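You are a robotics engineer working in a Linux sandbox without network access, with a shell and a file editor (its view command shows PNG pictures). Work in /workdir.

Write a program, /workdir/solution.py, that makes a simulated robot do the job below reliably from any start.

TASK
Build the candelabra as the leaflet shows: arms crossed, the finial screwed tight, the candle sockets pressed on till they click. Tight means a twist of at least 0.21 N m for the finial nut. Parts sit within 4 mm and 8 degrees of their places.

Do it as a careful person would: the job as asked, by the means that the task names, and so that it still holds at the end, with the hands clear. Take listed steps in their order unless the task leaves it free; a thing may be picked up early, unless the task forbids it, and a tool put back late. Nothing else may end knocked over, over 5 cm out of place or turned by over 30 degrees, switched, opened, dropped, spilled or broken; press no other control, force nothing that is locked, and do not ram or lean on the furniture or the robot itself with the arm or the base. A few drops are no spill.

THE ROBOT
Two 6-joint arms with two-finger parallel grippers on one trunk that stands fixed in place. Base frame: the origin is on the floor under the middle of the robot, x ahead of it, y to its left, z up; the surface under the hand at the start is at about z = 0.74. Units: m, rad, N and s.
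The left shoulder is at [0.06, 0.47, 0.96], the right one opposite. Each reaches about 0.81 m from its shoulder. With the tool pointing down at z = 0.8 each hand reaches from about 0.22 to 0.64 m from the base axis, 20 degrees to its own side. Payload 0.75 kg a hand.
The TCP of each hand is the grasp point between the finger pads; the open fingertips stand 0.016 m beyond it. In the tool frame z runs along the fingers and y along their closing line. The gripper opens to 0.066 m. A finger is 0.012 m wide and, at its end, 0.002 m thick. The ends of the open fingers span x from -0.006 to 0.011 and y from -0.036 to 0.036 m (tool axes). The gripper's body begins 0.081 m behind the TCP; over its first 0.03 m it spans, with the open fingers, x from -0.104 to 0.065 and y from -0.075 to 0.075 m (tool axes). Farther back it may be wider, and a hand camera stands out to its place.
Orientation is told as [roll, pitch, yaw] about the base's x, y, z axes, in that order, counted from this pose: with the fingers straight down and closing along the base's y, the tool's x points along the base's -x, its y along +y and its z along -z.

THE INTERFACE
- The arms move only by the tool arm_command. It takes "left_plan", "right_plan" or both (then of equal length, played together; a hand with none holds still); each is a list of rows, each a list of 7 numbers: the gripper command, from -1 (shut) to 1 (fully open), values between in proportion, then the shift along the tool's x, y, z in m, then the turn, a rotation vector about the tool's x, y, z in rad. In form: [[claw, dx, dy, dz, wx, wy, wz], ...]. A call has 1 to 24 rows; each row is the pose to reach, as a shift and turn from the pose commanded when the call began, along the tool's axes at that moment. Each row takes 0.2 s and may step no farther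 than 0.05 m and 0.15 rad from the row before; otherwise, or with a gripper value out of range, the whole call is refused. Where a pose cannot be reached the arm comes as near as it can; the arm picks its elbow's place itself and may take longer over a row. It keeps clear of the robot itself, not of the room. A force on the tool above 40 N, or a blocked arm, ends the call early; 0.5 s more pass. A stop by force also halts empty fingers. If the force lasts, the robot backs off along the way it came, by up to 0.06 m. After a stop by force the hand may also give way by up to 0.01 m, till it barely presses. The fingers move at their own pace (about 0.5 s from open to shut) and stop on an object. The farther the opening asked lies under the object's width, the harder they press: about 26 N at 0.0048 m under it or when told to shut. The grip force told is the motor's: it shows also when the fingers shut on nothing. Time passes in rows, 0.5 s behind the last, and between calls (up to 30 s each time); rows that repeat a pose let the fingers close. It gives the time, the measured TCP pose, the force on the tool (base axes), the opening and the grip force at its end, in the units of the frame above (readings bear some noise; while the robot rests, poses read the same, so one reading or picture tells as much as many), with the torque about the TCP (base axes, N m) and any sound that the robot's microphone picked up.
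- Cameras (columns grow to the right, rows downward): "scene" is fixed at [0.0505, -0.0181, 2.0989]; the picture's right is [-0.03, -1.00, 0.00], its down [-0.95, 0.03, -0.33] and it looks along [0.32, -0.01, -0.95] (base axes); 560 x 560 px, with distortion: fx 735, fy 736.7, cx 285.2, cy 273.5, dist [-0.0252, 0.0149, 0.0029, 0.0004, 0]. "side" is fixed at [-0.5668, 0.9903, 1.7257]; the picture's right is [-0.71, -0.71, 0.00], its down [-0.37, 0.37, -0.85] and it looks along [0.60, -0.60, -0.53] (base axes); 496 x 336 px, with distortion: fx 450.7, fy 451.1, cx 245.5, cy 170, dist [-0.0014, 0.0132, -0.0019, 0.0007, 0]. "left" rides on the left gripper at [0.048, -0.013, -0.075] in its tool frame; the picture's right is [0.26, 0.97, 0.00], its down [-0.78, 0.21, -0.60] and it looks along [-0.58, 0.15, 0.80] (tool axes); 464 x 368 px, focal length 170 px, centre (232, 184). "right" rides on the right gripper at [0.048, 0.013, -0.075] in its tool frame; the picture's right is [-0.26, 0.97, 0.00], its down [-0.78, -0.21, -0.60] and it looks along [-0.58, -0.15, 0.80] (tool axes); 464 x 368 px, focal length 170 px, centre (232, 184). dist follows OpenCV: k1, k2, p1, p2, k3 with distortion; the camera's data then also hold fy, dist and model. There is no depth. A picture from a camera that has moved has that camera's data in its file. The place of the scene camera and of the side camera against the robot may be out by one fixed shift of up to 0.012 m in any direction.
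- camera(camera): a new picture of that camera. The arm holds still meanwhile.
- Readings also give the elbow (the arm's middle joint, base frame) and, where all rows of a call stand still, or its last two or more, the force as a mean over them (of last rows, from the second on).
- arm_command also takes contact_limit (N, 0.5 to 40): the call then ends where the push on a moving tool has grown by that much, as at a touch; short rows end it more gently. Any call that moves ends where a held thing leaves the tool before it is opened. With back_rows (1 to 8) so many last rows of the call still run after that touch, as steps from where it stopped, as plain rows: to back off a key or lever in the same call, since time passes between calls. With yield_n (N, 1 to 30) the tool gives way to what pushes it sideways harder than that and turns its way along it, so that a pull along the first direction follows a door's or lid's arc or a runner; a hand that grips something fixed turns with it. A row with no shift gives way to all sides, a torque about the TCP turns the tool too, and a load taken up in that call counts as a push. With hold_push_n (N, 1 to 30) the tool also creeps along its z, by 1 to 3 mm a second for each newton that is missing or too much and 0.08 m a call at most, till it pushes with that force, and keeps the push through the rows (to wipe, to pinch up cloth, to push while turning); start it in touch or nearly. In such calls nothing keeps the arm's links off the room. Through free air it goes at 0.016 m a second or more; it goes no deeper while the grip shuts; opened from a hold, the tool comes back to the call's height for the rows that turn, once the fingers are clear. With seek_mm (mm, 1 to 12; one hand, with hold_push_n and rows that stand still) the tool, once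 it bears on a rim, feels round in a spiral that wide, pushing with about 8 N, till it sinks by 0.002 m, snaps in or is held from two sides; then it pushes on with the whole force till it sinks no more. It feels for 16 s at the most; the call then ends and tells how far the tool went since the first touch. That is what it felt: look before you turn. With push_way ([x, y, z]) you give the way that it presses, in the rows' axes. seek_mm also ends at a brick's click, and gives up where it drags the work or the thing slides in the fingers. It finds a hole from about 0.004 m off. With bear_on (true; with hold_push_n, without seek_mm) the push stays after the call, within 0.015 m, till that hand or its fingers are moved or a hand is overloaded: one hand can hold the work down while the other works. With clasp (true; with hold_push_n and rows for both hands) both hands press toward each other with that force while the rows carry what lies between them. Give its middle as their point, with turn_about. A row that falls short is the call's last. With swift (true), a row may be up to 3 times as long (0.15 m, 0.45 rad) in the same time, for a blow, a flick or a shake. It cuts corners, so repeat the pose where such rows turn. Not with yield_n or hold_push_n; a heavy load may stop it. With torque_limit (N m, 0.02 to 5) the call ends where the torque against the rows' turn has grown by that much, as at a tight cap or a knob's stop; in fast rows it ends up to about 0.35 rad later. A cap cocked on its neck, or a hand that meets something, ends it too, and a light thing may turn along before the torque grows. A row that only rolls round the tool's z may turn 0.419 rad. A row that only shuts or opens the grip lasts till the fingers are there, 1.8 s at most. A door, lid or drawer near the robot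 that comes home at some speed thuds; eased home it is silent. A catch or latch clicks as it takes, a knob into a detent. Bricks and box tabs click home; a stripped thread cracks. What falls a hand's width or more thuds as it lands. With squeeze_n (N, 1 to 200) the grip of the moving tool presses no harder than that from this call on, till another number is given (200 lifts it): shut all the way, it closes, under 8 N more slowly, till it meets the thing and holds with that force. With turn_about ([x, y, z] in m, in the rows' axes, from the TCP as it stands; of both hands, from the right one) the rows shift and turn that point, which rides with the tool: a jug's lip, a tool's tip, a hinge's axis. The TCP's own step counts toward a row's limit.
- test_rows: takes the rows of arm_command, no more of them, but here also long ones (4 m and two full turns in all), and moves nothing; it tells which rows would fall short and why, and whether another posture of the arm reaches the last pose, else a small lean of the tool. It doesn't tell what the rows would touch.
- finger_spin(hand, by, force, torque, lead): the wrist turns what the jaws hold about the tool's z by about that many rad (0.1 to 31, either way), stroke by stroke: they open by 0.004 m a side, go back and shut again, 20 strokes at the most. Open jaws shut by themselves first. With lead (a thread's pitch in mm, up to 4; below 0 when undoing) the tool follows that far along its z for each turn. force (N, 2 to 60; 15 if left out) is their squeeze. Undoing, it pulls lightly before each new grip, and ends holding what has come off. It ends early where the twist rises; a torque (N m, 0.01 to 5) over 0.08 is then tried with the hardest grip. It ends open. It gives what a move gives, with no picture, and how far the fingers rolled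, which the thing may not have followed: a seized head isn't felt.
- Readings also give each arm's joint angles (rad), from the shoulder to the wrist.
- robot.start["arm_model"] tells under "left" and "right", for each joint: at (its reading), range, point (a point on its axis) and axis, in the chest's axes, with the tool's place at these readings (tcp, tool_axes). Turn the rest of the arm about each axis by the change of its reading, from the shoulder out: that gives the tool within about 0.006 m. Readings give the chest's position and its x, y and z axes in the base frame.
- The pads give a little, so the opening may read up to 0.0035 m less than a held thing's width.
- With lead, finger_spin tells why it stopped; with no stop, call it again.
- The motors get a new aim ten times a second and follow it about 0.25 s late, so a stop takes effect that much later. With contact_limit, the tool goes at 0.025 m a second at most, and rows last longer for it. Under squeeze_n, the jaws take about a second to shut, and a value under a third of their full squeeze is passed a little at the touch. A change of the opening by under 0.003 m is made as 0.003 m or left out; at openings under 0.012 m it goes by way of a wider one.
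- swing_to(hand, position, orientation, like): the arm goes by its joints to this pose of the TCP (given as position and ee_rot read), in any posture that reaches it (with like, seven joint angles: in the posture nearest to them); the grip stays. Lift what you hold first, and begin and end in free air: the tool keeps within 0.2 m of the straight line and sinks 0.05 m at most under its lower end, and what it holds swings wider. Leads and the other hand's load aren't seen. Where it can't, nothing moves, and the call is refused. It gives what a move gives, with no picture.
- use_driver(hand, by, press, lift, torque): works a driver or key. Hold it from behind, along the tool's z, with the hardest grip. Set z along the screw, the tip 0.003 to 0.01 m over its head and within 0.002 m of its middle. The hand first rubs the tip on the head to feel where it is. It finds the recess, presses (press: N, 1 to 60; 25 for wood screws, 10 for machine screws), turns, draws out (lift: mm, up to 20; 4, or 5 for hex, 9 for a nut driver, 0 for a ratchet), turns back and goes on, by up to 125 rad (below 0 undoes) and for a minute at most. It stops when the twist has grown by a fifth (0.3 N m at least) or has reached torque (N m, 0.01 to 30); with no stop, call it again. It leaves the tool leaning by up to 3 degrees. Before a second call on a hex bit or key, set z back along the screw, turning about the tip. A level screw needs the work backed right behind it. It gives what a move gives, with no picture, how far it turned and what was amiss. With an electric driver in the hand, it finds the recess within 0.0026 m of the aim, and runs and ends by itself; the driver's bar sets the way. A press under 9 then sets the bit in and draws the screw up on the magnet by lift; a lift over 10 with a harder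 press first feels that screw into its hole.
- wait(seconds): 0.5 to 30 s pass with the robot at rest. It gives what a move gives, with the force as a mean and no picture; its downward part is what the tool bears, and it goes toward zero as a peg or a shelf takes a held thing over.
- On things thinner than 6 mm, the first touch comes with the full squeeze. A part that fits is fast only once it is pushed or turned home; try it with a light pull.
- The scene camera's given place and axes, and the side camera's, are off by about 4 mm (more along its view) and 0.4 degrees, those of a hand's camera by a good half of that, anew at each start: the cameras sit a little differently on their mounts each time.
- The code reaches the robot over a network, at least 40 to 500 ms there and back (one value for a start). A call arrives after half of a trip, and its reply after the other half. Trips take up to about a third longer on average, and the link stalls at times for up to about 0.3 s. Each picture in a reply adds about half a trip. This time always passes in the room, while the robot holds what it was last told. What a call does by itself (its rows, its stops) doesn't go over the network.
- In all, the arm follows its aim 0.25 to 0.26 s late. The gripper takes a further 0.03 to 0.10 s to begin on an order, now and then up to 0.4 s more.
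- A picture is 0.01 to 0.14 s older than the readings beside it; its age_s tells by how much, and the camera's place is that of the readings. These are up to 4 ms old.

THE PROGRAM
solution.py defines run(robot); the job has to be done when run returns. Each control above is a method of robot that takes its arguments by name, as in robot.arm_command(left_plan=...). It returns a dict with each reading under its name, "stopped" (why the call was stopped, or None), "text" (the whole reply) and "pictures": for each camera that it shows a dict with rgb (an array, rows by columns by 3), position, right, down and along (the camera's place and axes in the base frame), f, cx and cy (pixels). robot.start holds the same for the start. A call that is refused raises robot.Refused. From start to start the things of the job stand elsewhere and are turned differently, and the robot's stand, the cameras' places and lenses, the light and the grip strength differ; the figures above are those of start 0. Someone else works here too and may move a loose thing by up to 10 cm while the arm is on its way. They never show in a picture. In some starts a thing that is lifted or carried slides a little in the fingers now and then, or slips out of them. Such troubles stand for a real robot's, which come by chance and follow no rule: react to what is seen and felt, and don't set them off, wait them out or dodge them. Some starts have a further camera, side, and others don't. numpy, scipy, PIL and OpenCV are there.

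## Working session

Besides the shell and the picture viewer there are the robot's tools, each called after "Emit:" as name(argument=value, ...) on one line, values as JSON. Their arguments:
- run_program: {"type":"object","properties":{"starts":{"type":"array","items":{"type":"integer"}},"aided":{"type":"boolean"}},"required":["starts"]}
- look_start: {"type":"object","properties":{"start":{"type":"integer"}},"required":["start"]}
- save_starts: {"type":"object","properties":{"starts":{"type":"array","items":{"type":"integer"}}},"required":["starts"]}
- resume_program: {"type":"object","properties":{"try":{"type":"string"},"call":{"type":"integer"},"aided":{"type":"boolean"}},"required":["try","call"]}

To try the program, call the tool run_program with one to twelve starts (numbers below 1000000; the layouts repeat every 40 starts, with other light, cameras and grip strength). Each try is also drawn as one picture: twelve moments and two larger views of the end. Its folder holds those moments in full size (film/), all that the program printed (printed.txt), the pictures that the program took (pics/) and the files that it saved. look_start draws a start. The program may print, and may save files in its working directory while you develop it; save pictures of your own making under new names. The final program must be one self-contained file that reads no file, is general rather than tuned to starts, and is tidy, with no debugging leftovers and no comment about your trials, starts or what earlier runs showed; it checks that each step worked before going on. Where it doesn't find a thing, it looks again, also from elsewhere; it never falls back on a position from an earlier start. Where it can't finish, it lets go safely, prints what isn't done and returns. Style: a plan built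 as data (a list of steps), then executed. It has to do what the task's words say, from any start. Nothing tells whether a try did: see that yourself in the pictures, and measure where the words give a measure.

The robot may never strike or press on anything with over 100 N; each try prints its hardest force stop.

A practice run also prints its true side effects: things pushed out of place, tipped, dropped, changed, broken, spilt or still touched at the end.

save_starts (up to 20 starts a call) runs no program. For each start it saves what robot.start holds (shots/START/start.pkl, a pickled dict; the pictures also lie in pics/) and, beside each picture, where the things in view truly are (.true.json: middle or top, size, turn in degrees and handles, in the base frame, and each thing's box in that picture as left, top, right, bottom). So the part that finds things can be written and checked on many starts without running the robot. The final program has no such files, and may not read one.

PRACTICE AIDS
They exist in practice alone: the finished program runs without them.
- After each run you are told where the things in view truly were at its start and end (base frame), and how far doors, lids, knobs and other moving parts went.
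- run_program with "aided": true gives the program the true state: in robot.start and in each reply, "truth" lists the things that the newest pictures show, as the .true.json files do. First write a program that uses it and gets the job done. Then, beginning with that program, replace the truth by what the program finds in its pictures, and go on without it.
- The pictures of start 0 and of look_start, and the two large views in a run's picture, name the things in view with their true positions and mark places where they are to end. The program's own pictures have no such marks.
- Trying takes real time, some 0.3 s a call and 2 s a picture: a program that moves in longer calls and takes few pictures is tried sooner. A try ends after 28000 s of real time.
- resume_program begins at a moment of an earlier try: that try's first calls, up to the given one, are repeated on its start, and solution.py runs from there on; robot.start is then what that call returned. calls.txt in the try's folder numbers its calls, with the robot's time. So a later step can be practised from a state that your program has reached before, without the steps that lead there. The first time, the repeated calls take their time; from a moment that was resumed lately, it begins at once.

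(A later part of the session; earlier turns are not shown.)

Emit:
run_program(starts=[202,208,140,141,142,143,144,145,146,147], aided=true)

```text
start 202: the program ran to its end; ended at 1222 s after 787 calls; force stops 0; side effects: none; picture: runs/068_start202/film.png
truly, at the start (base frame, m): candelabra foot middle [0.467, 0.036, 0.824], turned 14.0 degrees; faceted bead middle [0.255, 0.111, 0.754], turned -116.0 degrees; gem spacer middle [0.263, 0.404, 0.746], turned 35.0 degrees; faceted bead middle [0.282, 0.322, 0.754], turned -112.0 degrees; candelabra arm middle [0.443, 0.189, 0.763], turned -175.0 degrees; faceted bead middle [0.556, 0.431, 0.754], turned 73.0 degrees; candelabra arm middle [0.456, 0.291, 0.763], turned -24.0 degrees; drip ring middle [0.294, -0.373, 0.747], turned 151.0 degrees; taper candle middle [0.493, -0.103, 0.8], turned -106.0 degrees; drip ring middle [0.359, -0.199, 0.747], turned 53.0 degrees; taper candle middle [0.479, -0.153, 0.8], turned -106.0 degrees; drip ring middle [0.64, -0.22, 0.747], turned 6.0 degrees; taper candle middle [0.464, -0.203, 0.8], turned -106.0 degrees; drip ring middle [0.594, -0.359, 0.747], turned -87.0 degrees; taper candle middle [0.45, -0.253, 0.8], turned -106.0 degrees; finial nut middle [0.367, 0.462, 0.755], turned -134.0 degrees
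truly, at the end (base frame, m): candelabra foot middle [0.318, 0.029, 0.824], turned 54.0 degrees; faceted bead middle [0.318, 0.029, 0.871], turned 2.0 degrees; gem spacer middle [0.319, 0.029, 0.808], turned 105.0 degrees; faceted bead middle [0.319, 0.029, 0.829], turned 8.0 degrees; candelabra arm middle [0.318, 0.029, 0.908], turned 55.0 degrees; faceted bead middle [0.319, 0.028, 0.788], turned 139.0 degrees; candelabra arm middle [0.318, 0.029, 0.866], turned -37.0 degrees; drip ring middle [0.394, -0.027, 0.882], turned 24.0 degrees; taper candle middle [0.263, -0.049, 0.991], turned -89.0 degrees; drip ring middle [0.373, 0.106, 0.924], turned -157.0 degrees; taper candle middle [0.394, -0.028, 0.949], turned -86.0 degrees; drip ring middle [0.263, -0.049, 0.924], turned 56.0 degrees; taper candle middle [0.242, 0.085, 0.949], turned -76.0 degrees; drip ring middle [0.242, 0.085, 0.882], turned -76.0 degrees; taper candle middle [0.373, 0.106, 0.991], turned -176.0 degrees; finial nut middle [0.318, 0.029, 0.921], turned 31.0 degrees
[421 668s] The finial is tightened to 0.40 N m.
[787 1222s] The candelabra is built.
[784 1213s] == step 27 take the hands away real 644
end real 646

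start 208: the program ran to its end; ended at 2006 s after 1036 calls; force stops 0; side effects: none; picture: runs/068_start208/film.png
truly, at the start (base frame, m): candelabra foot middle [0.287, 0.05, 0.824], turned 69.0 degrees; faceted bead middle [0.504, 0.489, 0.754], turned -143.0 degrees; gem spacer middle [0.481, 0.399, 0.746], turned 70.0 degrees; faceted bead middle [0.203, 0.194, 0.754], turned 35.0 degrees; candelabra arm middle [0.459, 0.233, 0.763], turned 163.0 degrees; faceted bead middle [0.342, 0.396, 0.754], turned 146.0 degrees; candelabra arm middle [0.348, 0.32, 0.763], turned 0.0 degrees; drip ring middle [0.331, -0.229, 0.747], turned -117.0 degrees; taper candle middle [0.433, -0.068, 0.8], turned -84.0 degrees; drip ring middle [0.338, -0.132, 0.747], turned -169.0 degrees; taper candle middle [0.439, -0.12, 0.8], turned -84.0 degrees; drip ring middle [0.581, -0.176, 0.747], turned -88.0 degrees; taper candle middle [0.444, -0.171, 0.8], turned -84.0 degrees; drip ring middle [0.428, 0.027, 0.747], turned 115.0 degrees; taper candle middle [0.45, -0.223, 0.8], turned -84.0 degrees; finial nut middle [0.527, 0.328, 0.755], turned 108.0 degrees
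truly, at the end (base frame, m): candelabra foot middle [0.31, 0.028, 0.824], turned 61.0 degrees; faceted bead middle [0.31, 0.029, 0.788], turned -92.0 degrees; gem spacer middle [0.311, 0.028, 0.808], turned -29.0 degrees; faceted bead middle [0.31, 0.028, 0.829], turned 45.0 degrees; candelabra arm middle [0.31, 0.028, 0.866], turned -121.0 degrees; faceted bead middle [0.309, 0.029, 0.871], turned -65.0 degrees; candelabra arm middle [0.31, 0.028, 0.908], turned -28.0 degrees; drip ring middle [0.227, 0.074, 0.924], turned 3.0 degrees; taper candle middle [0.26, -0.053, 0.949], turned -164.0 degrees; drip ring middle [0.393, -0.017, 0.924], turned -99.0 degrees; taper candle middle [0.393, -0.017, 0.991], turned -95.0 degrees; drip ring middle [0.26, -0.054, 0.882], turned -58.0 degrees; taper candle middle [0.226, 0.073, 0.991], turned -74.0 degrees; drip ring middle [0.358, 0.11, 0.882], turned 55.0 degrees; taper candle middle [0.358, 0.11, 0.949], turned -174.0 degrees; finial nut middle [0.31, 0.028, 0.921], turned 57.0 degrees
[674 1485s] The finial is tightened to 0.41 N m.
[1036 2006s] The candelabra is built.
[1033 1997s] == step 27 take the hands away real 1137
end real 1139

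start 140: the program ran to its end; ended at 1231 s after 842 calls; force stops 0; side effects: none; picture: runs/068_start140/film.png
truly, at the start (base frame, m): candelabra foot middle [0.429, 0.133, 0.824], turned -85.0 degrees; faceted bead middle [0.312, 0.472, 0.754], turned -60.0 degrees; gem spacer middle [0.387, 0.479, 0.746], turned -8.0 degrees; faceted bead middle [0.285, 0.092, 0.754], turned -114.0 degrees; candelabra arm middle [0.442, 0.245, 0.763], turned 176.0 degrees; faceted bead middle [0.497, 0.37, 0.754], turned 32.0 degrees; candelabra arm middle [0.376, 0.302, 0.763], turned 0.0 degrees; drip ring middle [0.263, -0.118, 0.747], turned -152.0 degrees; taper candle middle [0.562, -0.051, 0.8], turned -120.0 degrees; drip ring middle [0.35, -0.243, 0.747], turned 102.0 degrees; taper candle middle [0.536, -0.096, 0.8], turned -120.0 degrees; drip ring middle [0.368, -0.034, 0.747], turned 116.0 degrees; taper candle middle [0.51, -0.141, 0.8], turned -120.0 degrees; drip ring middle [0.557, 0.047, 0.747], turned 172.0 degrees; taper candle middle [0.484, -0.186, 0.8], turned -120.0 degrees; finial nut middle [0.41, 0.403, 0.755], turned -120.0 degrees
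truly, at the end (base frame, m): candelabra foot middle [0.354, 0.023, 0.824], turned -80.0 degrees; faceted bead middle [0.354, 0.022, 0.871], turned 129.0 degrees; gem spacer middle [0.355, 0.023, 0.808], turned 174.0 degrees; faceted bead middle [0.355, 0.023, 0.829], turned 13.0 degrees; candelabra arm middle [0.354, 0.023, 0.866], turned -171.0 degrees; faceted bead middle [0.354, 0.023, 0.788], turned 144.0 degrees; candelabra arm middle [0.354, 0.023, 0.908], turned -81.0 degrees; drip ring middle [0.26, 0.008, 0.882], turned 78.0 degrees; taper candle middle [0.369, -0.071, 0.991], turned -110.0 degrees; drip ring middle [0.338, 0.117, 0.924], turned 13.0 degrees; taper candle middle [0.26, 0.008, 0.949], turned -90.0 degrees; drip ring middle [0.449, 0.038, 0.882], turned 105.0 degrees; taper candle middle [0.448, 0.038, 0.949], turned 179.0 degrees; drip ring middle [0.37, -0.071, 0.924], turned -157.0 degrees; taper candle middle [0.339, 0.117, 0.991], turned -179.0 degrees; finial nut middle [0.354, 0.023, 0.921], turned 178.0 degrees
[450 660s] The finial is tightened to 0.40 N m.
[842 1231s] The candelabra is built.
[839 1222s] == step 27 take the hands away real 641
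end real 643

start 141: the program ran to its end; ended at 1519 s after 889 calls; force stops 0; side effects: none; picture: runs/068_start141/film.png
truly, at the start (base frame, m): candelabra foot middle [0.308, 0.147, 0.824], turned -179.0 degrees; faceted bead middle [0.422, 0.498, 0.754], turned -45.0 degrees; gem spacer middle [0.299, 0.496, 0.746], turned -126.0 degrees; faceted bead middle [0.514, 0.322, 0.754], turned 9.0 degrees; candelabra arm middle [0.316, 0.403, 0.763], turned 173.0 degrees; faceted bead middle [0.235, 0.47, 0.754], turned 163.0 degrees; candelabra arm middle [0.321, 0.31, 0.763], turned -7.0 degrees; drip ring middle [0.221, -0.028, 0.747], turned 15.0 degrees; taper candle middle [0.4, -0.006, 0.8], turned -68.0 degrees; drip ring middle [0.296, -0.116, 0.747], turned -8.0 degrees; taper candle middle [0.42, -0.054, 0.8], turned -68.0 degrees; drip ring middle [0.304, -0.015, 0.747], turned 173.0 degrees; taper candle middle [0.44, -0.102, 0.8], turned -68.0 degrees; drip ring middle [0.445, 0.114, 0.747], turned 175.0 degrees; taper candle middle [0.459, -0.15, 0.8], turned -68.0 degrees; finial nut middle [0.525, 0.405, 0.755], turned 33.0 degrees
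truly, at the end (base frame, m): candelabra foot middle [0.292, 0.055, 0.824], turned -176.0 degrees; faceted bead middle [0.292, 0.055, 0.788], turned 5.0 degrees; gem spacer middle [0.291, 0.055, 0.808], turned -66.0 degrees; faceted bead middle [0.291, 0.055, 0.829], turned 178.0 degrees; candelabra arm middle [0.292, 0.055, 0.908], turned -180.0 degrees; faceted bead middle [0.291, 0.056, 0.871], turned -9.0 degrees; candelabra arm middle [0.292, 0.055, 0.866], turned 93.0 degrees; drip ring middle [0.387, 0.055, 0.924], turned -85.0 degrees; taper candle middle [0.297, -0.04, 0.949], turned -109.0 degrees; drip ring middle [0.297, -0.04, 0.882], turned 22.0 degrees; taper candle middle [0.197, 0.055, 0.991], turned -131.0 degrees; drip ring middle [0.197, 0.055, 0.924], turned 163.0 degrees; taper candle middle [0.387, 0.055, 0.991], turned -137.0 degrees; drip ring middle [0.286, 0.15, 0.882], turned -155.0 degrees; taper candle middle [0.286, 0.15, 0.949], turned -127.0 degrees; finial nut middle [0.292, 0.055, 0.921], turned -150.0 degrees
[477 816s] The finial is tightened to 0.41 N m.
[725 1252s] Could not put on socket 4: the socket is not where it was.
[889 1518s] The candelabra is built.
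[886 1509s] == step 27 take the hands away real 748
end real 750

start 142: the program ran to its end; ended at 1548 s after 912 calls; force stops 0; side effects: none; picture: runs/068_start142/film.png
truly, at the start (base frame, m): candelabra foot middle [0.341, 0.062, 0.824], turned -95.0 degrees; faceted bead middle [0.471, 0.373, 0.754], turned 15.0 degrees; gem spacer middle [0.41, 0.363, 0.746], turned 67.0 degrees; faceted bead middle [0.508, 0.163, 0.754], turned -162.0 degrees; candelabra arm middle [0.315, 0.206, 0.763], turned 4.0 degrees; faceted bead middle [0.552, 0.364, 0.754], turned 87.0 degrees; candelabra arm middle [0.341, 0.289, 0.763], turned 12.0 degrees; drip ring middle [0.229, -0.112, 0.747], turned 87.0 degrees; taper candle middle [0.504, -0.133, 0.8], turned -93.0 degrees; drip ring middle [0.352, -0.404, 0.747], turned -151.0 degrees; taper candle middle [0.501, -0.184, 0.8], turned -93.0 degrees; drip ring middle [0.473, 0.002, 0.747], turned -30.0 degrees; taper candle middle [0.498, -0.236, 0.8], turned -93.0 degrees; drip ring middle [0.303, -0.193, 0.747], turned -36.0 degrees; taper candle middle [0.495, -0.288, 0.8], turned -93.0 degrees; finial nut middle [0.226, 0.125, 0.755], turned 93.0 degrees
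truly, at the end (base frame, m): candelabra foot middle [0.332, 0.04, 0.824], turned -105.0 degrees; faceted bead middle [0.332, 0.04, 0.871], turned 54.0 degrees; gem spacer middle [0.332, 0.04, 0.808], turned -73.0 degrees; faceted bead middle [0.332, 0.04, 0.829], turned -152.0 degrees; candelabra arm middle [0.332, 0.04, 0.866], turned 73.0 degrees; faceted bead middle [0.332, 0.04, 0.788], turned 76.0 degrees; candelabra arm middle [0.332, 0.04, 0.908], turned 163.0 degrees; drip ring middle [0.305, -0.05, 0.882], turned -33.0 degrees; taper candle middle [0.305, -0.051, 0.949], turned -92.0 degrees; drip ring middle [0.241, 0.068, 0.924], turned -2.0 degrees; taper candle middle [0.241, 0.067, 0.991], turned -152.0 degrees; drip ring middle [0.36, 0.131, 0.882], turned 59.0 degrees; taper candle middle [0.423, 0.013, 0.991], turned -173.0 degrees; drip ring middle [0.423, 0.013, 0.924], turned 163.0 degrees; taper candle middle [0.359, 0.131, 0.949], turned -163.0 degrees; finial nut middle [0.332, 0.04, 0.921], turned 56.0 degrees
[531 908s] The finial is tightened to 0.43 N m.
[912 1548s] The candelabra is built.
[909 1537s] == step 27 take the hands away real 780
end real 782

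start 143: the program ran to its end; ended at 1823 s after 943 calls; force stops 0; side effects: none; picture: runs/068_start143/film.png
truly, at the start (base frame, m): candelabra foot middle [0.397, 0.083, 0.824], turned -166.0 degrees; faceted bead middle [0.539, 0.134, 0.754], turned 51.0 degrees; gem spacer middle [0.419, 0.429, 0.746], turned 9.0 degrees; faceted bead middle [0.548, 0.258, 0.754], turned 148.0 degrees; candelabra arm middle [0.353, 0.209, 0.763], turned 3.0 degrees; faceted bead middle [0.297, 0.443, 0.754], turned -60.0 degrees; candelabra arm middle [0.312, 0.291, 0.763], turned 13.0 degrees; drip ring middle [0.282, -0.22, 0.747], turned 179.0 degrees; taper candle middle [0.458, -0.122, 0.8], turned -90.0 degrees; drip ring middle [0.226, -0.03, 0.747], turned -159.0 degrees; taper candle middle [0.458, -0.174, 0.8], turned -90.0 degrees; drip ring middle [0.54, 0.059, 0.747], turned 111.0 degrees; taper candle middle [0.458, -0.226, 0.8], turned -90.0 degrees; drip ring middle [0.561, -0.237, 0.747], turned 79.0 degrees; taper candle middle [0.458, -0.278, 0.8], turned -90.0 degrees; finial nut middle [0.59, 0.355, 0.755], turned -159.0 degrees
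truly, at the end (base frame, m): candelabra foot middle [0.345, 0.015, 0.824], turned -160.0 degrees; faceted bead middle [0.344, 0.015, 0.788], turned -92.0 degrees; gem spacer middle [0.344, 0.015, 0.808], turned 117.0 degrees; faceted bead middle [0.345, 0.015, 0.829], turned 128.0 degrees; candelabra arm middle [0.344, 0.015, 0.866], turned -70.0 degrees; faceted bead middle [0.344, 0.016, 0.871], turned 112.0 degrees; candelabra arm middle [0.345, 0.015, 0.908], turned 22.0 degrees; drip ring middle [0.312, 0.104, 0.882], turned 34.0 degrees; taper candle middle [0.256, -0.021, 0.991], turned -131.0 degrees; drip ring middle [0.256, -0.02, 0.924], turned 77.0 degrees; taper candle middle [0.376, -0.075, 0.949], turned -170.0 degrees; drip ring middle [0.433, 0.05, 0.924], turned 63.0 degrees; taper candle middle [0.312, 0.104, 0.949], turned -163.0 degrees; drip ring middle [0.376, -0.074, 0.882], turned -40.0 degrees; taper candle middle [0.433, 0.051, 0.991], turned 170.0 degrees; finial nut middle [0.345, 0.015, 0.921], turned 119.0 degrees
[72 191s] Could not bring the foot within reach of both hands: the fingers did not close on the purple bead.
[574 1143s] The finial is tightened to 0.41 N m.
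[943 1823s] The candelabra is built.
[940 1812s] == step 27 take the hands away real 864
end real 866

start 144: the program ran to its end; ended at 1193 s after 834 calls; force stops 0; side effects: none; picture: runs/068_start144/film.png
truly, at the start (base frame, m): candelabra foot middle [0.527, 0.061, 0.824], turned 174.0 degrees; faceted bead middle [0.649, 0.239, 0.754], turned -121.0 degrees; gem spacer middle [0.345, 0.266, 0.746], turned -13.0 degrees; faceted bead middle [0.335, 0.148, 0.754], turned -24.0 degrees; candelabra arm middle [0.633, 0.362, 0.763], turned 169.0 degrees; faceted bead middle [0.3, 0.437, 0.754], turned 117.0 degrees; candelabra arm middle [0.496, 0.269, 0.763], turned 3.0 degrees; drip ring middle [0.379, -0.128, 0.747], turned 82.0 degrees; taper candle middle [0.561, -0.144, 0.8], turned -86.0 degrees; drip ring middle [0.466, -0.183, 0.747], turned -10.0 degrees; taper candle middle [0.565, -0.195, 0.8], turned -86.0 degrees; drip ring middle [0.469, -0.084, 0.747], turned -12.0 degrees; taper candle middle [0.569, -0.247, 0.8], turned -86.0 degrees; drip ring middle [0.447, -0.265, 0.747], turned 101.0 degrees; taper candle middle [0.572, -0.299, 0.8], turned -86.0 degrees; finial nut middle [0.463, 0.352, 0.755], turned 60.0 degrees
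truly, at the end (base frame, m): candelabra foot middle [0.317, 0.022, 0.824], turned 147.0 degrees; faceted bead middle [0.317, 0.022, 0.871], turned 176.0 degrees; gem spacer middle [0.317, 0.021, 0.808], turned 77.0 degrees; faceted bead middle [0.317, 0.021, 0.829], turned -9.0 degrees; candelabra arm middle [0.317, 0.022, 0.908], turned 147.0 degrees; faceted bead middle [0.318, 0.022, 0.788], turned -100.0 degrees; candelabra arm middle [0.317, 0.022, 0.866], turned 56.0 degrees; drip ring middle [0.264, -0.058, 0.882], turned 121.0 degrees; taper candle middle [0.264, -0.058, 0.949], turned -46.0 degrees; drip ring middle [0.397, -0.03, 0.924], turned 29.0 degrees; taper candle middle [0.396, -0.03, 0.991], turned -86.0 degrees; drip ring middle [0.238, 0.073, 0.924], turned 29.0 degrees; taper candle middle [0.237, 0.073, 0.991], turned -66.0 degrees; drip ring middle [0.37, 0.1, 0.882], turned -59.0 degrees; taper candle middle [0.37, 0.1, 0.949], turned -126.0 degrees; finial nut middle [0.317, 0.022, 0.921], turned -144.0 degrees
[419 621s] The finial is tightened to 0.41 N m.
[834 1192s] The candelabra is built.
[831 1184s] == step 27 take the hands away real 612
end real 614

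start 145: the program ran to its end; ended at 1521 s after 884 calls; force stops 0; side effects: none; picture: runs/068_start145/film.png
truly, at the start (base frame, m): candelabra foot middle [0.469, 0.105, 0.824], turned 104.0 degrees; faceted bead middle [0.596, 0.409, 0.754], turned 146.0 degrees; gem spacer middle [0.408, 0.513, 0.746], turned 86.0 degrees; faceted bead middle [0.433, 0.42, 0.754], turned 78.0 degrees; candelabra arm middle [0.496, 0.261, 0.763], turned -3.0 degrees; faceted bead middle [0.275, 0.39, 0.754], turned -126.0 degrees; candelabra arm middle [0.444, 0.338, 0.763], turned -12.0 degrees; drip ring middle [0.265, 0.02, 0.747], turned -80.0 degrees; taper candle middle [0.508, -0.072, 0.8], turned -90.0 degrees; drip ring middle [0.608, -0.014, 0.747], turned -58.0 degrees; taper candle middle [0.508, -0.124, 0.8], turned -90.0 degrees; drip ring middle [0.286, 0.278, 0.747], turned 109.0 degrees; taper candle middle [0.508, -0.176, 0.8], turned -90.0 degrees; drip ring middle [0.391, -0.121, 0.747], turned -14.0 degrees; taper candle middle [0.508, -0.228, 0.8], turned -90.0 degrees; finial nut middle [0.345, 0.453, 0.755], turned 92.0 degrees
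truly, at the end (base frame, m): candelabra foot middle [0.307, 0.033, 0.824], turned 73.0 degrees; faceted bead middle [0.307, 0.032, 0.788], turned -154.0 degrees; gem spacer middle [0.308, 0.033, 0.808], turned 134.0 degrees; faceted bead middle [0.307, 0.033, 0.829], turned -172.0 degrees; candelabra arm middle [0.307, 0.033, 0.908], turned 159.0 degrees; faceted bead middle [0.308, 0.033, 0.871], turned -48.0 degrees; candelabra arm middle [0.307, 0.033, 0.866], turned 73.0 degrees; drip ring middle [0.335, 0.123, 0.882], turned 171.0 degrees; taper candle middle [0.28, -0.058, 0.949], turned 140.0 degrees; drip ring middle [0.28, -0.058, 0.882], turned 32.0 degrees; taper candle middle [0.218, 0.066, 0.991], turned -60.0 degrees; drip ring middle [0.396, -0.001, 0.924], turned -141.0 degrees; taper candle middle [0.396, -0.001, 0.991], turned -160.0 degrees; drip ring middle [0.219, 0.067, 0.924], turned -13.0 degrees; taper candle middle [0.334, 0.123, 0.949], turned -149.0 degrees; finial nut middle [0.307, 0.033, 0.921], turned 33.0 degrees
[443 751s] The finial is tightened to 0.39 N m.
[529 901s] Could not put on drip ring 4: the ring is not where it was.
[552 964s] Could not put on drip ring 4: the ring is not where it was.
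[884 1521s] The candelabra is built.
[881 1511s] == step 27 take the hands away real 764
end real 767

start 146: the program ran to its end; ended at 1730 s after 955 calls; force stops 0; side effects: none; picture: runs/068_start146/film.png
truly, at the start (base frame, m): candelabra foot middle [0.535, -0.023, 0.824], turned 131.0 degrees; faceted bead middle [0.612, 0.164, 0.754], turned -57.0 degrees; gem spacer middle [0.338, 0.344, 0.746], turned 176.0 degrees; faceted bead middle [0.466, 0.301, 0.754], turned 74.0 degrees; candelabra arm middle [0.456, 0.133, 0.763], turned -3.0 degrees; faceted bead middle [0.561, 0.364, 0.754], turned -52.0 degrees; candelabra arm middle [0.538, 0.24, 0.763], turned 4.0 degrees; drip ring middle [0.385, 0.028, 0.747], turned 70.0 degrees; taper candle middle [0.591, -0.209, 0.8], turned -89.0 degrees; drip ring middle [0.486, -0.309, 0.747], turned -87.0 degrees; taper candle middle [0.592, -0.261, 0.8], turned -89.0 degrees; drip ring middle [0.388, -0.301, 0.747], turned 144.0 degrees; taper candle middle [0.593, -0.313, 0.8], turned -89.0 degrees; drip ring middle [0.503, -0.196, 0.747], turned 21.0 degrees; taper candle middle [0.594, -0.365, 0.8], turned -89.0 degrees; finial nut middle [0.365, 0.231, 0.755], turned -169.0 degrees
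truly, at the end (base frame, m): candelabra foot middle [0.369, 0.014, 0.824], turned 120.0 degrees; faceted bead middle [0.37, 0.013, 0.871], turned -68.0 degrees; gem spacer middle [0.369, 0.014, 0.808], turned -75.0 degrees; faceted bead middle [0.369, 0.014, 0.829], turned -177.0 degrees; candelabra arm middle [0.369, 0.014, 0.908], turned 28.0 degrees; faceted bead middle [0.37, 0.014, 0.788], turned -99.0 degrees; candelabra arm middle [0.37, 0.014, 0.866], turned -62.0 degrees; drip ring middle [0.454, 0.057, 0.924], turned 20.0 degrees; taper candle middle [0.415, -0.07, 0.949], turned -88.0 degrees; drip ring middle [0.415, -0.069, 0.882], turned -47.0 degrees; taper candle middle [0.324, 0.097, 0.949], turned 151.0 degrees; drip ring middle [0.324, 0.097, 0.882], turned -66.0 degrees; taper candle middle [0.454, 0.058, 0.991], turned -179.0 degrees; drip ring middle [0.286, -0.03, 0.924], turned 171.0 degrees; taper candle middle [0.285, -0.03, 0.991], turned -38.0 degrees; finial nut middle [0.369, 0.014, 0.921], turned 26.0 degrees
[438 806s] Could not screw the finial tight: the finial does not get tight.
[504 916s] The finial is tightened to 0.39 N m.
[955 1730s] The candelabra is built.
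[952 1720s] == step 27 take the hands away real 835
end real 837

start 147: the program ran to its end; ended at 1354 s after 900 calls; force stops 0; side effects: none; picture: runs/068_start147/film.png
truly, at the start (base frame, m): candelabra foot middle [0.354, 0.039, 0.824], turned -167.0 degrees; faceted bead middle [0.54, 0.009, 0.754], turned 178.0 degrees; gem spacer middle [0.491, 0.292, 0.746], turned -68.0 degrees; faceted bead middle [0.485, 0.113, 0.754], turned -40.0 degrees; candelabra arm middle [0.574, 0.26, 0.763], turned 81.0 degrees; faceted bead middle [0.281, 0.352, 0.754], turned 147.0 degrees; candelabra arm middle [0.391, 0.189, 0.763], turned -4.0 degrees; drip ring middle [0.519, -0.067, 0.747], turned -114.0 degrees; taper candle middle [0.49, -0.154, 0.8], turned -84.0 degrees; drip ring middle [0.273, -0.096, 0.747], turned 144.0 degrees; taper candle middle [0.496, -0.206, 0.8], turned -84.0 degrees; drip ring middle [0.374, -0.166, 0.747], turned -78.0 degrees; taper candle middle [0.502, -0.257, 0.8], turned -84.0 degrees; drip ring middle [0.515, -0.416, 0.747], turned 131.0 degrees; taper candle middle [0.507, -0.309, 0.8], turned -84.0 degrees; finial nut middle [0.378, 0.338, 0.755], turned 108.0 degrees
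truly, at the end (base frame, m): candelabra foot middle [0.33, 0.026, 0.824], turned -163.0 degrees; faceted bead middle [0.33, 0.027, 0.871], turned 146.0 degrees; gem spacer middle [0.33, 0.027, 0.808], turned 142.0 degrees; faceted bead middle [0.329, 0.027, 0.829], turned -48.0 degrees; candelabra arm middle [0.33, 0.027, 0.908], turned -164.0 degrees; faceted bead middle [0.33, 0.026, 0.788], turned -33.0 degrees; candelabra arm middle [0.33, 0.026, 0.866], turned 106.0 degrees; drip ring middle [0.239, 0.0, 0.924], turned -84.0 degrees; taper candle middle [0.239, 0.0, 0.991], turned -44.0 degrees; drip ring middle [0.421, 0.053, 0.924], turned -6.0 degrees; taper candle middle [0.357, -0.065, 0.949], turned -164.0 degrees; drip ring middle [0.357, -0.065, 0.882], turned -78.0 degrees; taper candle middle [0.421, 0.053, 0.991], turned -154.0 degrees; drip ring middle [0.303, 0.117, 0.882], turned 41.0 degrees; taper candle middle [0.303, 0.117, 0.949], turned -142.0 degrees; finial nut middle [0.33, 0.026, 0.921], turned 35.0 degrees
[237 360s] Could not thread the second arm across the first: the arm does not lie in the fingers as it should.
[239 362s]   ! arm_command ['stopped in row 1 (left hand): the held thing left the tool; the commanded pose is now the measured one']
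[239 362s] Could not thread the second arm across the first: stopped in row 1 (left hand): the held thing left the tool; the commanded pose is now the
[513 776s] The finial is tightened to 0.40 N m.
[900 1354s] The candelabra is built.
[897 1345s] == step 27 take the hands away real 706
end real 709
```

```bash
cd /workdir; awk -F'[][ ]' '$2>=300 && $2<=506' runs/068_start146/printed_full.txt | grep -v "guesses\|gone\|locate" | cut -c1-170 | head -50; python3 show.py 068_start146 calls 385 440 | cut -c1-190
```

```text
[301 557s] == step 10 screw the finial tight real 294
[308 570s]    sink from [0.3655 0.0187 0.9368] to [0.3655 0.0188 0.934 ] want 0.9359 F [1.4, -0.8, 2.4]
[320 595s]    sink from [0.3666 0.0184 0.9366] to [0.3666 0.0185 0.933 ] want 0.9361 F [-0.4, 3.3, -0.6]
[332 620s]    sink from [0.3658 0.0181 0.9339] to [0.3661 0.0177 0.9332] want 0.9354 F [-1.4, 1.6, 0.9]
[344 644s]    sink from [0.366  0.0177 0.9328] to [0.3658 0.0177 0.9302] want 0.9348 F [1.8, -2.6, 1.1]
[356 669s]    sink from [0.3658 0.0179 0.934 ] to [0.3659 0.0179 0.9308] want 0.9340 F [-2.0, 4.0, 0.1]
[367 692s]    sink from [0.3661 0.0179 0.9318] to [0.3657 0.0182 0.929 ] want 0.9329 F [-2.0, 2.9, 0.1]
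[377 713s]    sink from [0.3655 0.0179 0.9333] to [0.3652 0.0185 0.9297] want 0.9323 F [-3.2, 4.7, -0.4]
[380 717s]   ! arm_command ['stopped in row 3 (left hand): the torque grew by the amount asked; the commanded pose is now the measured one']
[390 730s]    sink from [0.3661 0.018  0.9308] to [0.366  0.0181 0.9306] want 0.9313 F [-2.2, 3.0, 0.2]
[400 746s]    sink from [0.3662 0.0179 0.9308] to [0.3659 0.018  0.9288] want 0.9305 F [1.8, -1.3, 1.4]
[411 764s]    sink from [0.3656 0.0178 0.9306] to [0.3655 0.0179 0.9263] want 0.9302 F [-0.1, 0.4, 1.5]
[438 806s] Could not screw the finial tight: the finial does not get tight.
[446 821s]    fit 116 find_foot foot sup 0.78 d [ 1.5 -0.4  0. ] [ 0.   0.  -0.8]
[446 821s]   scan [('foot', 367, 17, 0.83), ('rack', 595, -281, 0.54), ('ring', 504, -190, 0.67), ('sock', 385, -119, 0.76), ('sock', 682, -180, 0.72), ('ring', 488, -303
[446 821s] == step 10 screw the finial tight real 435
[456 845s]    sink from [0.3662 0.0178 0.9282] to [0.3665 0.0176 0.9274] want 0.9304 F [-1.4, 1.1, 0.1]
[459 850s]   ! arm_command ['stopped in row 3 (left hand): the torque grew by the amount asked; the commanded pose is now the measured one']
[471 868s]    sink from [0.3668 0.0179 0.9312] to [0.367  0.0176 0.9276] want 0.9308 F [-2.9, 4.8, -1.3]
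[480 880s]    sink from [0.3674 0.0176 0.9307] to [0.3673 0.0175 0.9284] want 0.9297 F [-3.3, 4.9, -0.5]
[490 896s]    sink from [0.367  0.0169 0.9308] to [0.3667 0.0169 0.9286] want 0.9310 F [-1.1, 1.8, -0.5]
[500 910s]    sink from [0.3664 0.0179 0.9314] to [0.3655 0.0191 0.9261] want 0.9310 F [-4.2, 6.3, -2.1]
[504 916s] The finial is tightened to 0.39 N m.
385 l grip [0.3664 0.0165 0.9645] hd 72.6 lag [-1 12  4  4  5 -5] F [-3.4, 5.1, -1.4] M [-0.08, -0.02, 0.03] w 0.0456 0.0
386 l roll [0.3665 0.016  0.9638] hd 1.2 lag [ 0 13  4  1  3 -9] F [-2.7, 5.4, 0.2] M [-0.12, 0.0, 0.02] w 0.0456 0.2
388 l follow [0.366  0.0176 0.9333] hd 0.8 lag [-3 41 -2  3  5  4] F [3.9, -6.0, 0.5] M [0.05, 0.02, -0.01] w 0.0456 0.1
389 l poise [0.3661 0.018  0.9308] hd 1.0 lag [ 0  8 18  1 -7  3] F [1.8, -1.2, 1.1] M [0.11, 0.03, -0.03] w 0.0456 0.0
390 l sink [0.366  0.0181 0.9306] hd 1.0 lag [ 0  4 20  1 -8  3] F [-2.2, 3.0, 0.2] M [-0.07, -0.09, 0.01] w 0.0456 0.1
391 l grip [0.366  0.0184 0.9307] hd 1.0 lag [ 0  6 17  1 -4  3] F [-2.8, 5.5, -0.5] M [-0.3, -0.14, -0.02] w 0.0283 27.7
392 l bear [0.3662 0.0183 0.9305] hd 1.0 lag [  1 -10  11   0   1   4] F [-4.2, 7.8, 7.8] M [-0.17, -0.04, -0.01] w 0.0283 28.3
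393 l bear [0.3663 0.0182 0.9306] hd 1.0 lag [ 1 12  6  1  5  3] F [-0.3, 0.7, 8.9] M [0.28, 0.12, -0.04] w 0.0283 28.3
394 l grip [0.3672 0.0172 0.9295] hd 1.0 lag [ 2 14  7 -1 -3  5] F [1.0, -2.1, 1.4] M [0.08, 0.06, -0.01] w 0.0463 0.1
395 l roll [0.3663 0.0174 0.9293] hd -14.0 lag [ 1 13  9 -2 -1 -3] F [-2.0, 1.8, -0.5] M [-0.03, -0.03, -0.01] w 0.0463 0.1
397 l follow [0.3663 0.0185 0.9326] hd -14.0 lag [ 1 38  4 -4  2 -3] F [4.4, -6.9, 0.6] M [0.05, 0.08, -0.01] w 0.0463 0.3
398 l poise [0.3671 0.017  0.9309] hd -14.0 lag [ 0 14  4 -1  0  0] F [-1.7, 1.6, -0.4] M [0.03, 0.0, -0.03] w 0.0463 0.0
399 l poise [0.3662 0.0179 0.9308] hd -14.0 lag [ 0 16  1  0  3  0] F [1.6, -3.1, 0.7] M [0.13, 0.05, 0.01] w 0.0463 0.1
400 l sink [0.3659 0.018  0.9288] hd -14.0 lag [ 0  4  7  0 -3  0] F [1.8, -1.3, 1.4] M [0.05, 0.05, 0.03] w 0.0463 0.0
401 l grip [0.3659 0.0181 0.9284] hd -14.0 lag [ 0  3  9  0 -4  0] F [0.6, -0.1, 4.6] M [0.16, 0.02, 0.05] w 0.0266 27.6
402 l bear [0.3662 0.0182 0.9282] hd -14.0 lag [  1 -13   3  -1   2   0] F [-4.3, 7.2, 11.4] M [-0.13, 0.0, 0.0] w 0.0266 27.9
403 l bear [0.3661 0.0183 0.9283] hd -14.1 lag [ 1 10 -2 -1  7  2] F [1.7, -0.7, 5.7] M [0.24, 0.13, 0.0] w 0.0266 27.5
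404 l grip [0.3664 0.0179 0.9281] hd -14.1 lag [ 1  9 -1 -1  3  3] F [0.5, -1.5, 1.8] M [0.1, 0.04, -0.05] w 0.0456 0.1
405 l roll [0.3658 0.018  0.9251] hd -28.8 lag [ 0 12  4 -1  0 -8] F [-0.6, 2.5, 0.1] M [-0.04, -0.02, 0.0] w 0.0456 0.1
407 l follow [0.367  0.0177 0.9323] hd -28.8 lag [ 4 42 -2 -2  4  4] F [4.3, -6.6, 0.2] M [0.08, 0.06, 0.0] w 0.0456 0.1
408 l poise [0.3671 0.0172 0.932 ] hd -28.8 lag [ 1 12  3  0  3  1] F [-0.5, 1.3, 0.2] M [0.03, 0.01, 0.02] w 0.0456 0.0
409 l poise [0.3655 0.0181 0.9305] hd -28.8 lag [ 1 15  3  1  5  1] F [-1.8, 3.1, -0.9] M [-0.13, -0.08, 0.01] w 0.0456 0.0
410 l poise [0.3656 0.0178 0.9306] hd -28.8 lag [ 1 16  1  0  7  1] F [-1.2, 1.3, 0.1] M [0.0, 0.04, 0.01] w 0.0456 0.1
411 l sink [0.3655 0.0179 0.9263] hd -28.8 lag [ 1  6 10  0 -2  1] F [-0.1, 0.4, 1.5] M [0.05, 0.02, 0.01] w 0.0456 0.1
412 l grip [0.3659 0.0183 0.926 ] hd -28.7 lag [2 9 6 0 2 1] F [-3.1, 5.1, 0.9] M [-0.1, 0.0, 0.01] w 0.0264 28.6
413 l bear [0.3662 0.018  0.9255] hd -28.3 lag [  3 -10   5  -2   1  -5] F [-2.8, 4.5, 11.2] M [0.07, 0.02, 0.05] w 0.0262 27.5
414 l roll [0.3662 0.018  0.9253] hd -28.8 lag [  2  -8   4   0   2 -38] F [-2.2, 2.0, 10.5] M [0.1, 0.03, 0.26] w 0.0262 27.5
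415 l roll [0.3662 0.018  0.925 ] hd -31.1 lag [  2 -10   7  -1  -2 -37] F [-1.6, 1.7, 8.2] M [0.06, 0.04, 0.27] w 0.0262 27.4
416 l roll [0.3662 0.0179 0.9245] hd -33.4 lag [  2  -8   6   0  -1 -37] F [-1.1, 2.5, 8.2] M [0.15, 0.07, 0.3] w 0.0262 27.2
417 l roll [0.3663 0.0179 0.924 ] hd -36.0 lag [  2  -7   5   0   0 -32] F [-1.8, 3.1, 7.0] M [0.06, 0.0, 0.24] w 0.0262 27.4
418 l roll [0.3664 0.0178 0.9231] hd -38.6 lag [  3  -5   5  -2  -2 -26] F [-2.7, 2.6, 7.4] M [0.08, -0.01, 0.22] w 0.0259 26.7
419 l roll [0.3664 0.0178 0.9226] hd -40.7 lag [  3  -4   5  -2  -2 -29] F [-2.8, 4.7, 6.9] M [0.0, -0.03, 0.23] w 0.0259 26.4
420 l roll [0.3661 0.0177 0.9221] hd -43.1 lag [  2  -2   2  -2   2 -27] F [-2.5, 4.4, 6.5] M [-0.07, -0.01, 0.21] w 0.0259 26.1
421 l roll [0.3662 0.0176 0.9216] hd -45.5 lag [  2   0   1  -1   2 -26] F [-2.9, 4.6, 5.0] M [-0.05, -0.04, 0.14] w 0.0257 25.6
422 l roll [0.3663 0.0175 0.9209] hd -48.0 lag [  2   6  -7  -1   9 -23] F [-4.0, 4.1, 5.0] M [-0.09, -0.05, 0.16] w 0.0254 25.4
423 l roll [0.3664 0.0172 0.9204] hd -50.7 lag [  2   6  -6  -2   6 -15] F [0.9, -2.1, 9.6] M [0.09, 0.06, 0.1] w 0.0252 24.9
424 l roll [0.3666 0.0173 0.92  ] hd -53.1 lag [  3   4  -2  -3   2 -12] F [-1.4, 2.2, 4.1] M [-0.04, -0.05, 0.08] w 0.025 23.6
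425 l roll [0.3664 0.0174 0.9197] hd -55.6 lag [ 3  4  0 -3  1 -9] F [-0.7, 2.7, 4.1] M [-0.05, -0.06, 0.06] w 0.0247 22.7
426 l roll [0.3663 0.0172 0.9193] hd -58.3 lag [ 2  9 -9 -3  9 -3] F [-3.0, 5.0, 4.5] M [-0.06, -0.06, 0.02] w 0.024 27.5
427 l roll [0.3664 0.0169 0.9189] hd -60.8 lag [ 2  7 -4 -3  2  1] F [1.8, -3.1, 11.1] M [0.14, 0.08, -0.09] w 0.0235 26.0
428 l roll [0.3662 0.0173 0.9186] hd -62.5 lag [  2   5   1  -3  -1 -10] F [-0.9, 1.9, 3.5] M [-0.05, -0.11, 0.02] w 0.0235 25.3
429 l roll [0.366  0.0174 0.9185] hd -64.4 lag [  2   5   3  -4  -1 -15] F [-2.6, 3.1, 2.7] M [-0.04, -0.18, 0.11] w 0.0233 25.0
430 l roll [0.366  0.0175 0.9185] hd -66.4 lag [  1   4   4   0  -3 -22] F [-1.1, 1.4, 2.8] M [-0.02, -0.16, 0.16] w 0.0233 24.7
431 l roll [0.3659 0.0175 0.9185] hd -68.7 lag [  1   4   4  -1  -2 -22] F [-2.7, 2.9, 3.0] M [-0.11, -0.28, 0.13] w 0.0233 24.7
432 l roll [0.366  0.0175 0.9184] hd -71.1 lag [  1   5   2   0  -1 -20] F [-0.9, -0.1, 6.5] M [0.21, -0.22, 0.17] w 0.0233 24.8
433 l roll [0.366  0.0174 0.9184] hd -73.3 lag [  1   7  -1   0   2 -22] F [-1.2, -0.4, 7.4] M [0.16, -0.18, 0.17] w 0.0233 24.5
434 l roll [0.3659 0.0174 0.9185] hd -75.5 lag [  1   6   0   1   1 -23] F [-1.9, 1.9, 5.6] M [0.09, -0.26, 0.18] w 0.0233 24.5
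435 l roll [0.3659 0.0174 0.9185] hd -77.6 lag [  1   6   0   0   2 -27] F [-0.4, -0.3, 7.9] M [0.16, -0.21, 0.2] w 0.0233 24.7
436 l roll [0.3658 0.0174 0.9185] hd -80.0 lag [  1   5   1   1   1 -26] F [-1.3, 0.6, 7.0] M [0.15, -0.18, 0.19] w 0.0233 24.9
437 l roll [0.3658 0.0174 0.9185] hd -82.4 lag [  1   5   1   0   1 -23] F [-0.9, 0.5, 7.8] M [0.2, -0.28, 0.2] w 0.0233 24.8
438 l roll [0.3658 0.0174 0.9185] hd -84.4 lag [  1   6   1  -1   1 -27] F [1.9, -4.1, 10.1] M [0.27, -0.03, 0.17] w 0.0233 24.4
440 l grip [0.3635 0.0165 0.9185] hd -85.7 lag [-3  3  5 -1 -1 -9] F [-1.0, 0.2, 6.8] M [0.04, -0.1, 0.04] w 0.0338 0.0
```

```bash
cd /workdir && f(){ echo "--- $1"; awk -F'[][ ]' -v a=$2 -v b=$3 '$2>=a && $2<=b' runs/068_start$1/printed_full.txt | grep -v "guesses\|gone\|locate\|sink" | cut -c1-170; }; f 145 525 575; f 141 720 750; f 143 60 110; f 147 230 270; grep "== step\|identify" runs/068_start208/printed_full.txt | cut -c1-130 | head -50
```

```text
--- 145
[529 901s]    fit 165 confirm ring sup 0.58 d [ 2.7 -2.6  0. ] [0. 0. 0.]
[529 901s]    fit 166 identify ring 1 views sup 0.80 [ 0.6125 -0.0235  0.747 ] tilt 180 yaw 130
[529 901s] Could not put on drip ring 4: the ring is not where it was.
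[537 917s]    fit 167 find_foot foot sup 0.71 d [0.2 0.  0. ] [ 0.   0.  -0.9]
[546 944s]    fit 177 identify ring 2 views sup 0.70 [ 0.6063 -0.0157  0.747 ] tilt 0 yaw 0
[546 944s]   scan [('foot', 304, 32, 0.63), ('rack', 504, -152, 0.63), ('sock', 324, -272, 0.66), ('sock', 616, -239, 0.65), ('sock', 268, -182, 0.63), ('cand', 505, -230
[546 944s] == step 14 put on drip ring 4 real 509
[546 944s]   pick ring [ 0.6063 -0.0157] left cost 3.97 lean 0.85 -> [ 0.2767 -0.0585  0.8791]
[552 964s]    fit 178 confirm ring sup 0.56 d [ 0.1 -2.   0. ] [0. 0. 0.]
[552 964s]    fit 179 identify ring 1 views sup 0.75 [ 0.612  -0.0229  0.747 ] tilt 180 yaw 130
[552 964s] Could not put on drip ring 4: the ring is not where it was.
[560 980s]    fit 180 find_foot foot sup 0.71 d [0. 0. 0.] [ 0.  0. -0.]
[569 1008s]    fit 190 identify ring 2 views sup 0.68 [ 0.6064 -0.0162  0.747 ] tilt 0 yaw 0
[569 1008s]   scan [('foot', 304, 32, 0.63), ('rack', 504, -152, 0.63), ('sock', 324, -272, 0.66), ('sock', 616, -239, 0.65), ('sock', 268, -182, 0.63), ('cand', 505, -23
[569 1008s] == step 14 put on drip ring 4 real 530
[569 1008s]   pick candle [ 0.5039 -0.0739] right cost 0.44 lean 0.15 -> [ 0.42  -0.125  0.74 ]
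[571 1014s]    fit 191 confirm candle sup 0.90 d [1.7 2.9 0. ] [0. 0. 0.]
--- 141
[725 1252s]    fit 229 confirm socket sup 0.27 d [ 4.8 -1.1  0. ] [0. 0. 0.]
[725 1252s]    fit 230 identify socket 1 views sup 0.00 [ 0.5748 -0.1385  0.757 ] tilt 0 yaw 0
[725 1252s] Could not put on socket 4: the socket is not where it was.
[733 1267s]    fit 231 find_foot foot sup 0.80 d [-0.2  0.9  0. ] [ 0.  0. -0.]
[738 1282s]    fit 237 identify socket 2 views sup 0.79 [ 0.6368 -0.1725  0.757 ] tilt 0 yaw 0
[738 1282s]   scan [('foot', 294, 58, 0.63), ('rack', 432, -76, 0.81), ('cand', 463, -148, 0.0), ('cand', 442, -100, 0.0), ('cand', 422, -52, 0.0), ('cand', 402, -4, 0.0)
[738 1282s] == step 21 put on socket 4 real 644
[738 1282s]   pick socket [ 0.6368 -0.1725] right cost 1.44 lean 0.45 -> [ 0.3001 -0.0371  0.8833]
[740 1288s]    fit 238 confirm socket sup 0.93 d [0.4 0.2 0. ] [0. 0. 0.]
--- 143
[63 158s]    fit 0 identify socket 3 views sup 0.74 [0.1937 0.0682 0.757 ] tilt 0 yaw 0
[63 158s]   scan [('foot', 443, 119, 0.56), ('rack', 461, -196, 0.72), ('arm', 349, 213, 0.92), ('arm', 307, 294, 0.87), ('purp', 290, 446, 0.94), ('purp', 536, 140, 0.8)
[63 158s] == step 1 bring the foot within reach of both hands real 162
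[63 158s]   pick purple bead [0.5363 0.1404] left cost 2.58 lean 0.00 -> [0.465 0.295 0.74 ]
[69 186s]    fit 1 confirm purple bead sup 0.98 d [-1.3 -0.2  0. ] [0. 0. 0.]
[72 191s] Could not bring the foot within reach of both hands: the fingers did not close on the purple bead.
[79 206s]    fit 2 find_foot foot sup 0.71 d [0.1 0.1 0. ] [0. 0. 0.]
[79 206s]   scan [('foot', 443, 119, 0.56), ('rack', 461, -196, 0.72), ('arm', 349, 213, 0.92), ('arm', 307, 294, 0.87), ('purp', 290, 446, 0.94), ('purp', 535, 140, 0.8)
[79 206s] == step 1 bring the foot within reach of both hands real 182
[79 206s]   pick purple bead [0.535  0.1402] left cost 2.32 lean 0.00 -> [0.465 0.295 0.74 ]
[82 220s]    fit 23 confirm purple bead sup 0.81 d [ 0.3 -0.4  0. ] [0. 0. 0.]
[96 238s]    fit 24 gauge purple bead sup 0.98 d [-0.2  0.7  1.6] [-1.2  1.4  0. ]
[96 238s]   held [ 0.1 -0.7 21.9] w 0.0366 gf 32.6
[98 242s]    fit 25 gauge purple bead sup 1.00 d [0.  0.1 0.2] [-0.   0.2 -0. ]
[106 253s]    fit 26 confirm purple bead sup 0.99 d [-1.3 -0.9  0. ] [0. 0. 0.]
--- 147
[237 360s]    fit 64 gauge arm sup 0.18 d [-0.8  2.2 -0.8] [-0.1 -0.   0.1]
[237 360s]    fit 65 gauge arm sup 0.39 d [-5.5 14.  -5.3] [-0.2 -0.1  0. ]
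[237 360s] Could not thread the second arm across the first: the arm does not lie in the fingers as it should.
[239 362s]   ! arm_command ['stopped in row 1 (left hand): the held thing left the tool; the commanded pose is now the measured one']
[239 362s] Could not thread the second arm across the first: stopped in row 1 (left hand): the held thing left the tool; the commanded pose is now the measured one.
[248 374s]    fit 66 find_foot foot sup 0.74 d [0.6 0.2 0. ] [0. 0. 0.]
[255 398s]    fit 81 identify arm 3 views sup 0.69 [0.5418 0.2665 0.7544] tilt 90 yaw 171
[255 398s]   scan [('foot', 326, 27, 0.65), ('rack', 495, -232, 0.93), ('fini', 367, 360, 0.71, 'lying'), ('ring', 511, -417, 0.76), ('sock', 280, -453, 0.78), ('ring', 5
[255 398s] == step 8 thread the second arm across the first real 260
[255 398s]   pick arm [0.5487 0.2653] left cost 2.03 lean 0.00 -> [0.5211 0.2927 0.7493]
[257 405s]    fit 82 confirm arm sup 0.78 d [0.3 2.1 0. ] [-0. -0. -0.]
[268 415s]    fit 83 gauge arm sup 0.80 d [ 0.9  2.8 -0.5] [ 0.5 -0.1 -0.1]
[268 415s]   held [-3.1 -7.5 11.7] w 0.0134 gf 33.1
[270 420s]    fit 84 gauge arm sup 0.74 d [-1.7  2.   0.4] [-0.2 -0.1 -0.6]
[0 0s] == step 0 find the parts real 0
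[59 123s]    fit 0 identify socket 3 views sup 0.63 [ 0.1953 -0.3059  0.757 ] tilt 0 yaw 0
[65 156s]    fit 1 identify socket 2 views sup 0.42 [ 0.4405 -0.5029  0.7944] tilt 29 yaw -173
[68 176s]    fit 2 identify socket 1 views sup 0.70 [ 0.3414 -0.5072  0.7536] tilt 80 yaw 175
[73 187s]    fit 3 identify socket 2 views sup 0.40 [ 0.266  -0.4962  0.777 ] tilt 68 yaw 91
[76 205s]    fit 4 identify socket 1 views sup 0.63 [ 0.3889 -0.4989  0.7536] tilt 80 yaw 130
[76 205s]    fit 5 identify socket 1 views sup 0.51 [ 0.4186 -0.4716  0.7536] tilt 80 yaw 118
[76 205s]    fit 6 identify socket 1 views sup 0.53 [ 0.3954 -0.4734  0.7536] tilt 80 yaw -42
[81 220s]    fit 7 identify socket 2 views sup 0.46 [ 0.4375 -0.4929  0.812 ] tilt 88 yaw -127
[81 220s]    fit 8 identify socket 2 views sup 0.50 [ 0.4034 -0.4467  0.791 ] tilt 91 yaw -142
[89 259s]    fit 9 identify socket 3 views sup 0.66 [ 0.1948 -0.3067  0.757 ] tilt 0 yaw 0
[92 270s]    fit 10 identify socket 1 views sup 0.43 [ 0.7475 -0.5581  0.7536] tilt 80 yaw -112
[146 367s]    fit 11 identify socket 3 views sup 0.65 [ 0.1955 -0.3049  0.7556] tilt 4 yaw -145
[154 399s]    fit 12 identify socket 3 views sup 0.57 [ 0.1956 -0.3067  0.757 ] tilt 0 yaw 0
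[160 430s]    fit 13 identify socket 2 views sup 0.34 [ 0.2664 -0.4757  0.7738] tilt 67 yaw -104
[168 461s]    fit 14 identify socket 3 views sup 0.40 [ 0.4239 -0.4479  0.7581] tilt 37 yaw -98
[173 488s]    fit 15 identify socket 2 views sup 0.42 [ 0.6278 -0.5746  0.7801] tilt 104 yaw 93
[173 488s]    fit 16 identify socket 2 views sup 0.39 [ 0.612  -0.6367  0.7499] tilt 89 yaw -47
[173 488s]    fit 17 identify socket 2 views sup 0.36 [ 0.5972 -0.6304  0.7624] tilt 91 yaw 63
[178 530s]    fit 18 identify socket 2 views sup 0.00 [ 0.4674 -0.5094  0.757 ] tilt 0 yaw 0
[178 530s]    fit 19 identify socket 2 views sup 0.00 [ 0.4433 -0.5637  0.757 ] tilt 0 yaw 0
[183 561s]    fit 20 identify socket 2 views sup 0.48 [ 0.3001 -0.4745  0.7949] tilt 142 yaw -140
[183 561s]    fit 21 identify socket 2 views sup 0.52 [ 0.2644 -0.4722  0.7595] tilt 87 yaw 3
[185 581s]    fit 22 identify socket 1 views sup 0.28 [ 0.2752 -0.5566  0.7534] tilt 90 yaw 169
[199 617s]    fit 23 identify socket 3 views sup 0.32 [0.2304 0.0342 0.7624] tilt 104 yaw -19
[214 670s]    fit 24 identify socket 3 views sup 0.35 [0.2703 0.0169 0.7744] tilt 19 yaw 146
[228 716s]    fit 25 identify socket 3 views sup 0.15 [ 0.3197 -0.0056  0.7677] tilt 70 yaw 70
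[243 770s]    fit 26 identify socket 3 views sup 0.19 [0.3414 0.0281 0.7667] tilt 119 yaw 130
[243 770s]    fit 27 identify socket 3 views sup 0.14 [0.3655 0.0767 0.7557] tilt 114 yaw -158
[243 770s]    fit 28 identify socket 3 views sup 0.17 [0.3626 0.0585 0.7534] tilt 90 yaw -157
[258 841s]    fit 29 identify socket 3 views sup 0.15 [0.2795 0.1027 0.7656] tilt 91 yaw -152
[272 888s]    fit 30 identify socket 3 views sup 0.25 [0.2534 0.1035 0.7681] tilt 131 yaw 5
[272 888s] == step 1 bring the foot within reach of both hands real 651
[295 941s] == step 2 clear the table round the foot real 669
[320 969s] == step 3 thread the first purple bead real 683
[343 1003s] == step 4 thread the spacer real 695
[367 1035s] == step 5 thread the pink bead real 707
[390 1064s] == step 6 thread the first arm real 719
[413 1099s] == step 7 thread the second purple bead real 732
[439 1138s] == step 8 thread the second arm across the first real 748
[464 1173s] == step 9 start the finial on its thread real 765
[500 1237s]    fit 123 identify finial 3 views sup 0.85 [0.5109 0.3518 0.7543] tilt 90 yaw 60
[552 1307s] == step 10 screw the finial tight real 825
[678 1488s] == step 11 put on drip ring 1 real 920
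[702 1518s] == step 12 put on drip ring 2 real 932
[729 1559s] == step 13 put on drip ring 3 real 947
[749 1587s] == step 14 put on drip ring 4 real 960
[771 1616s] == step 15 put on socket 1 real 973
[795 1648s] == step 16 press socket 1 until it clicks real 988
[811 1680s] == step 17 put on socket 2 real 1002
```

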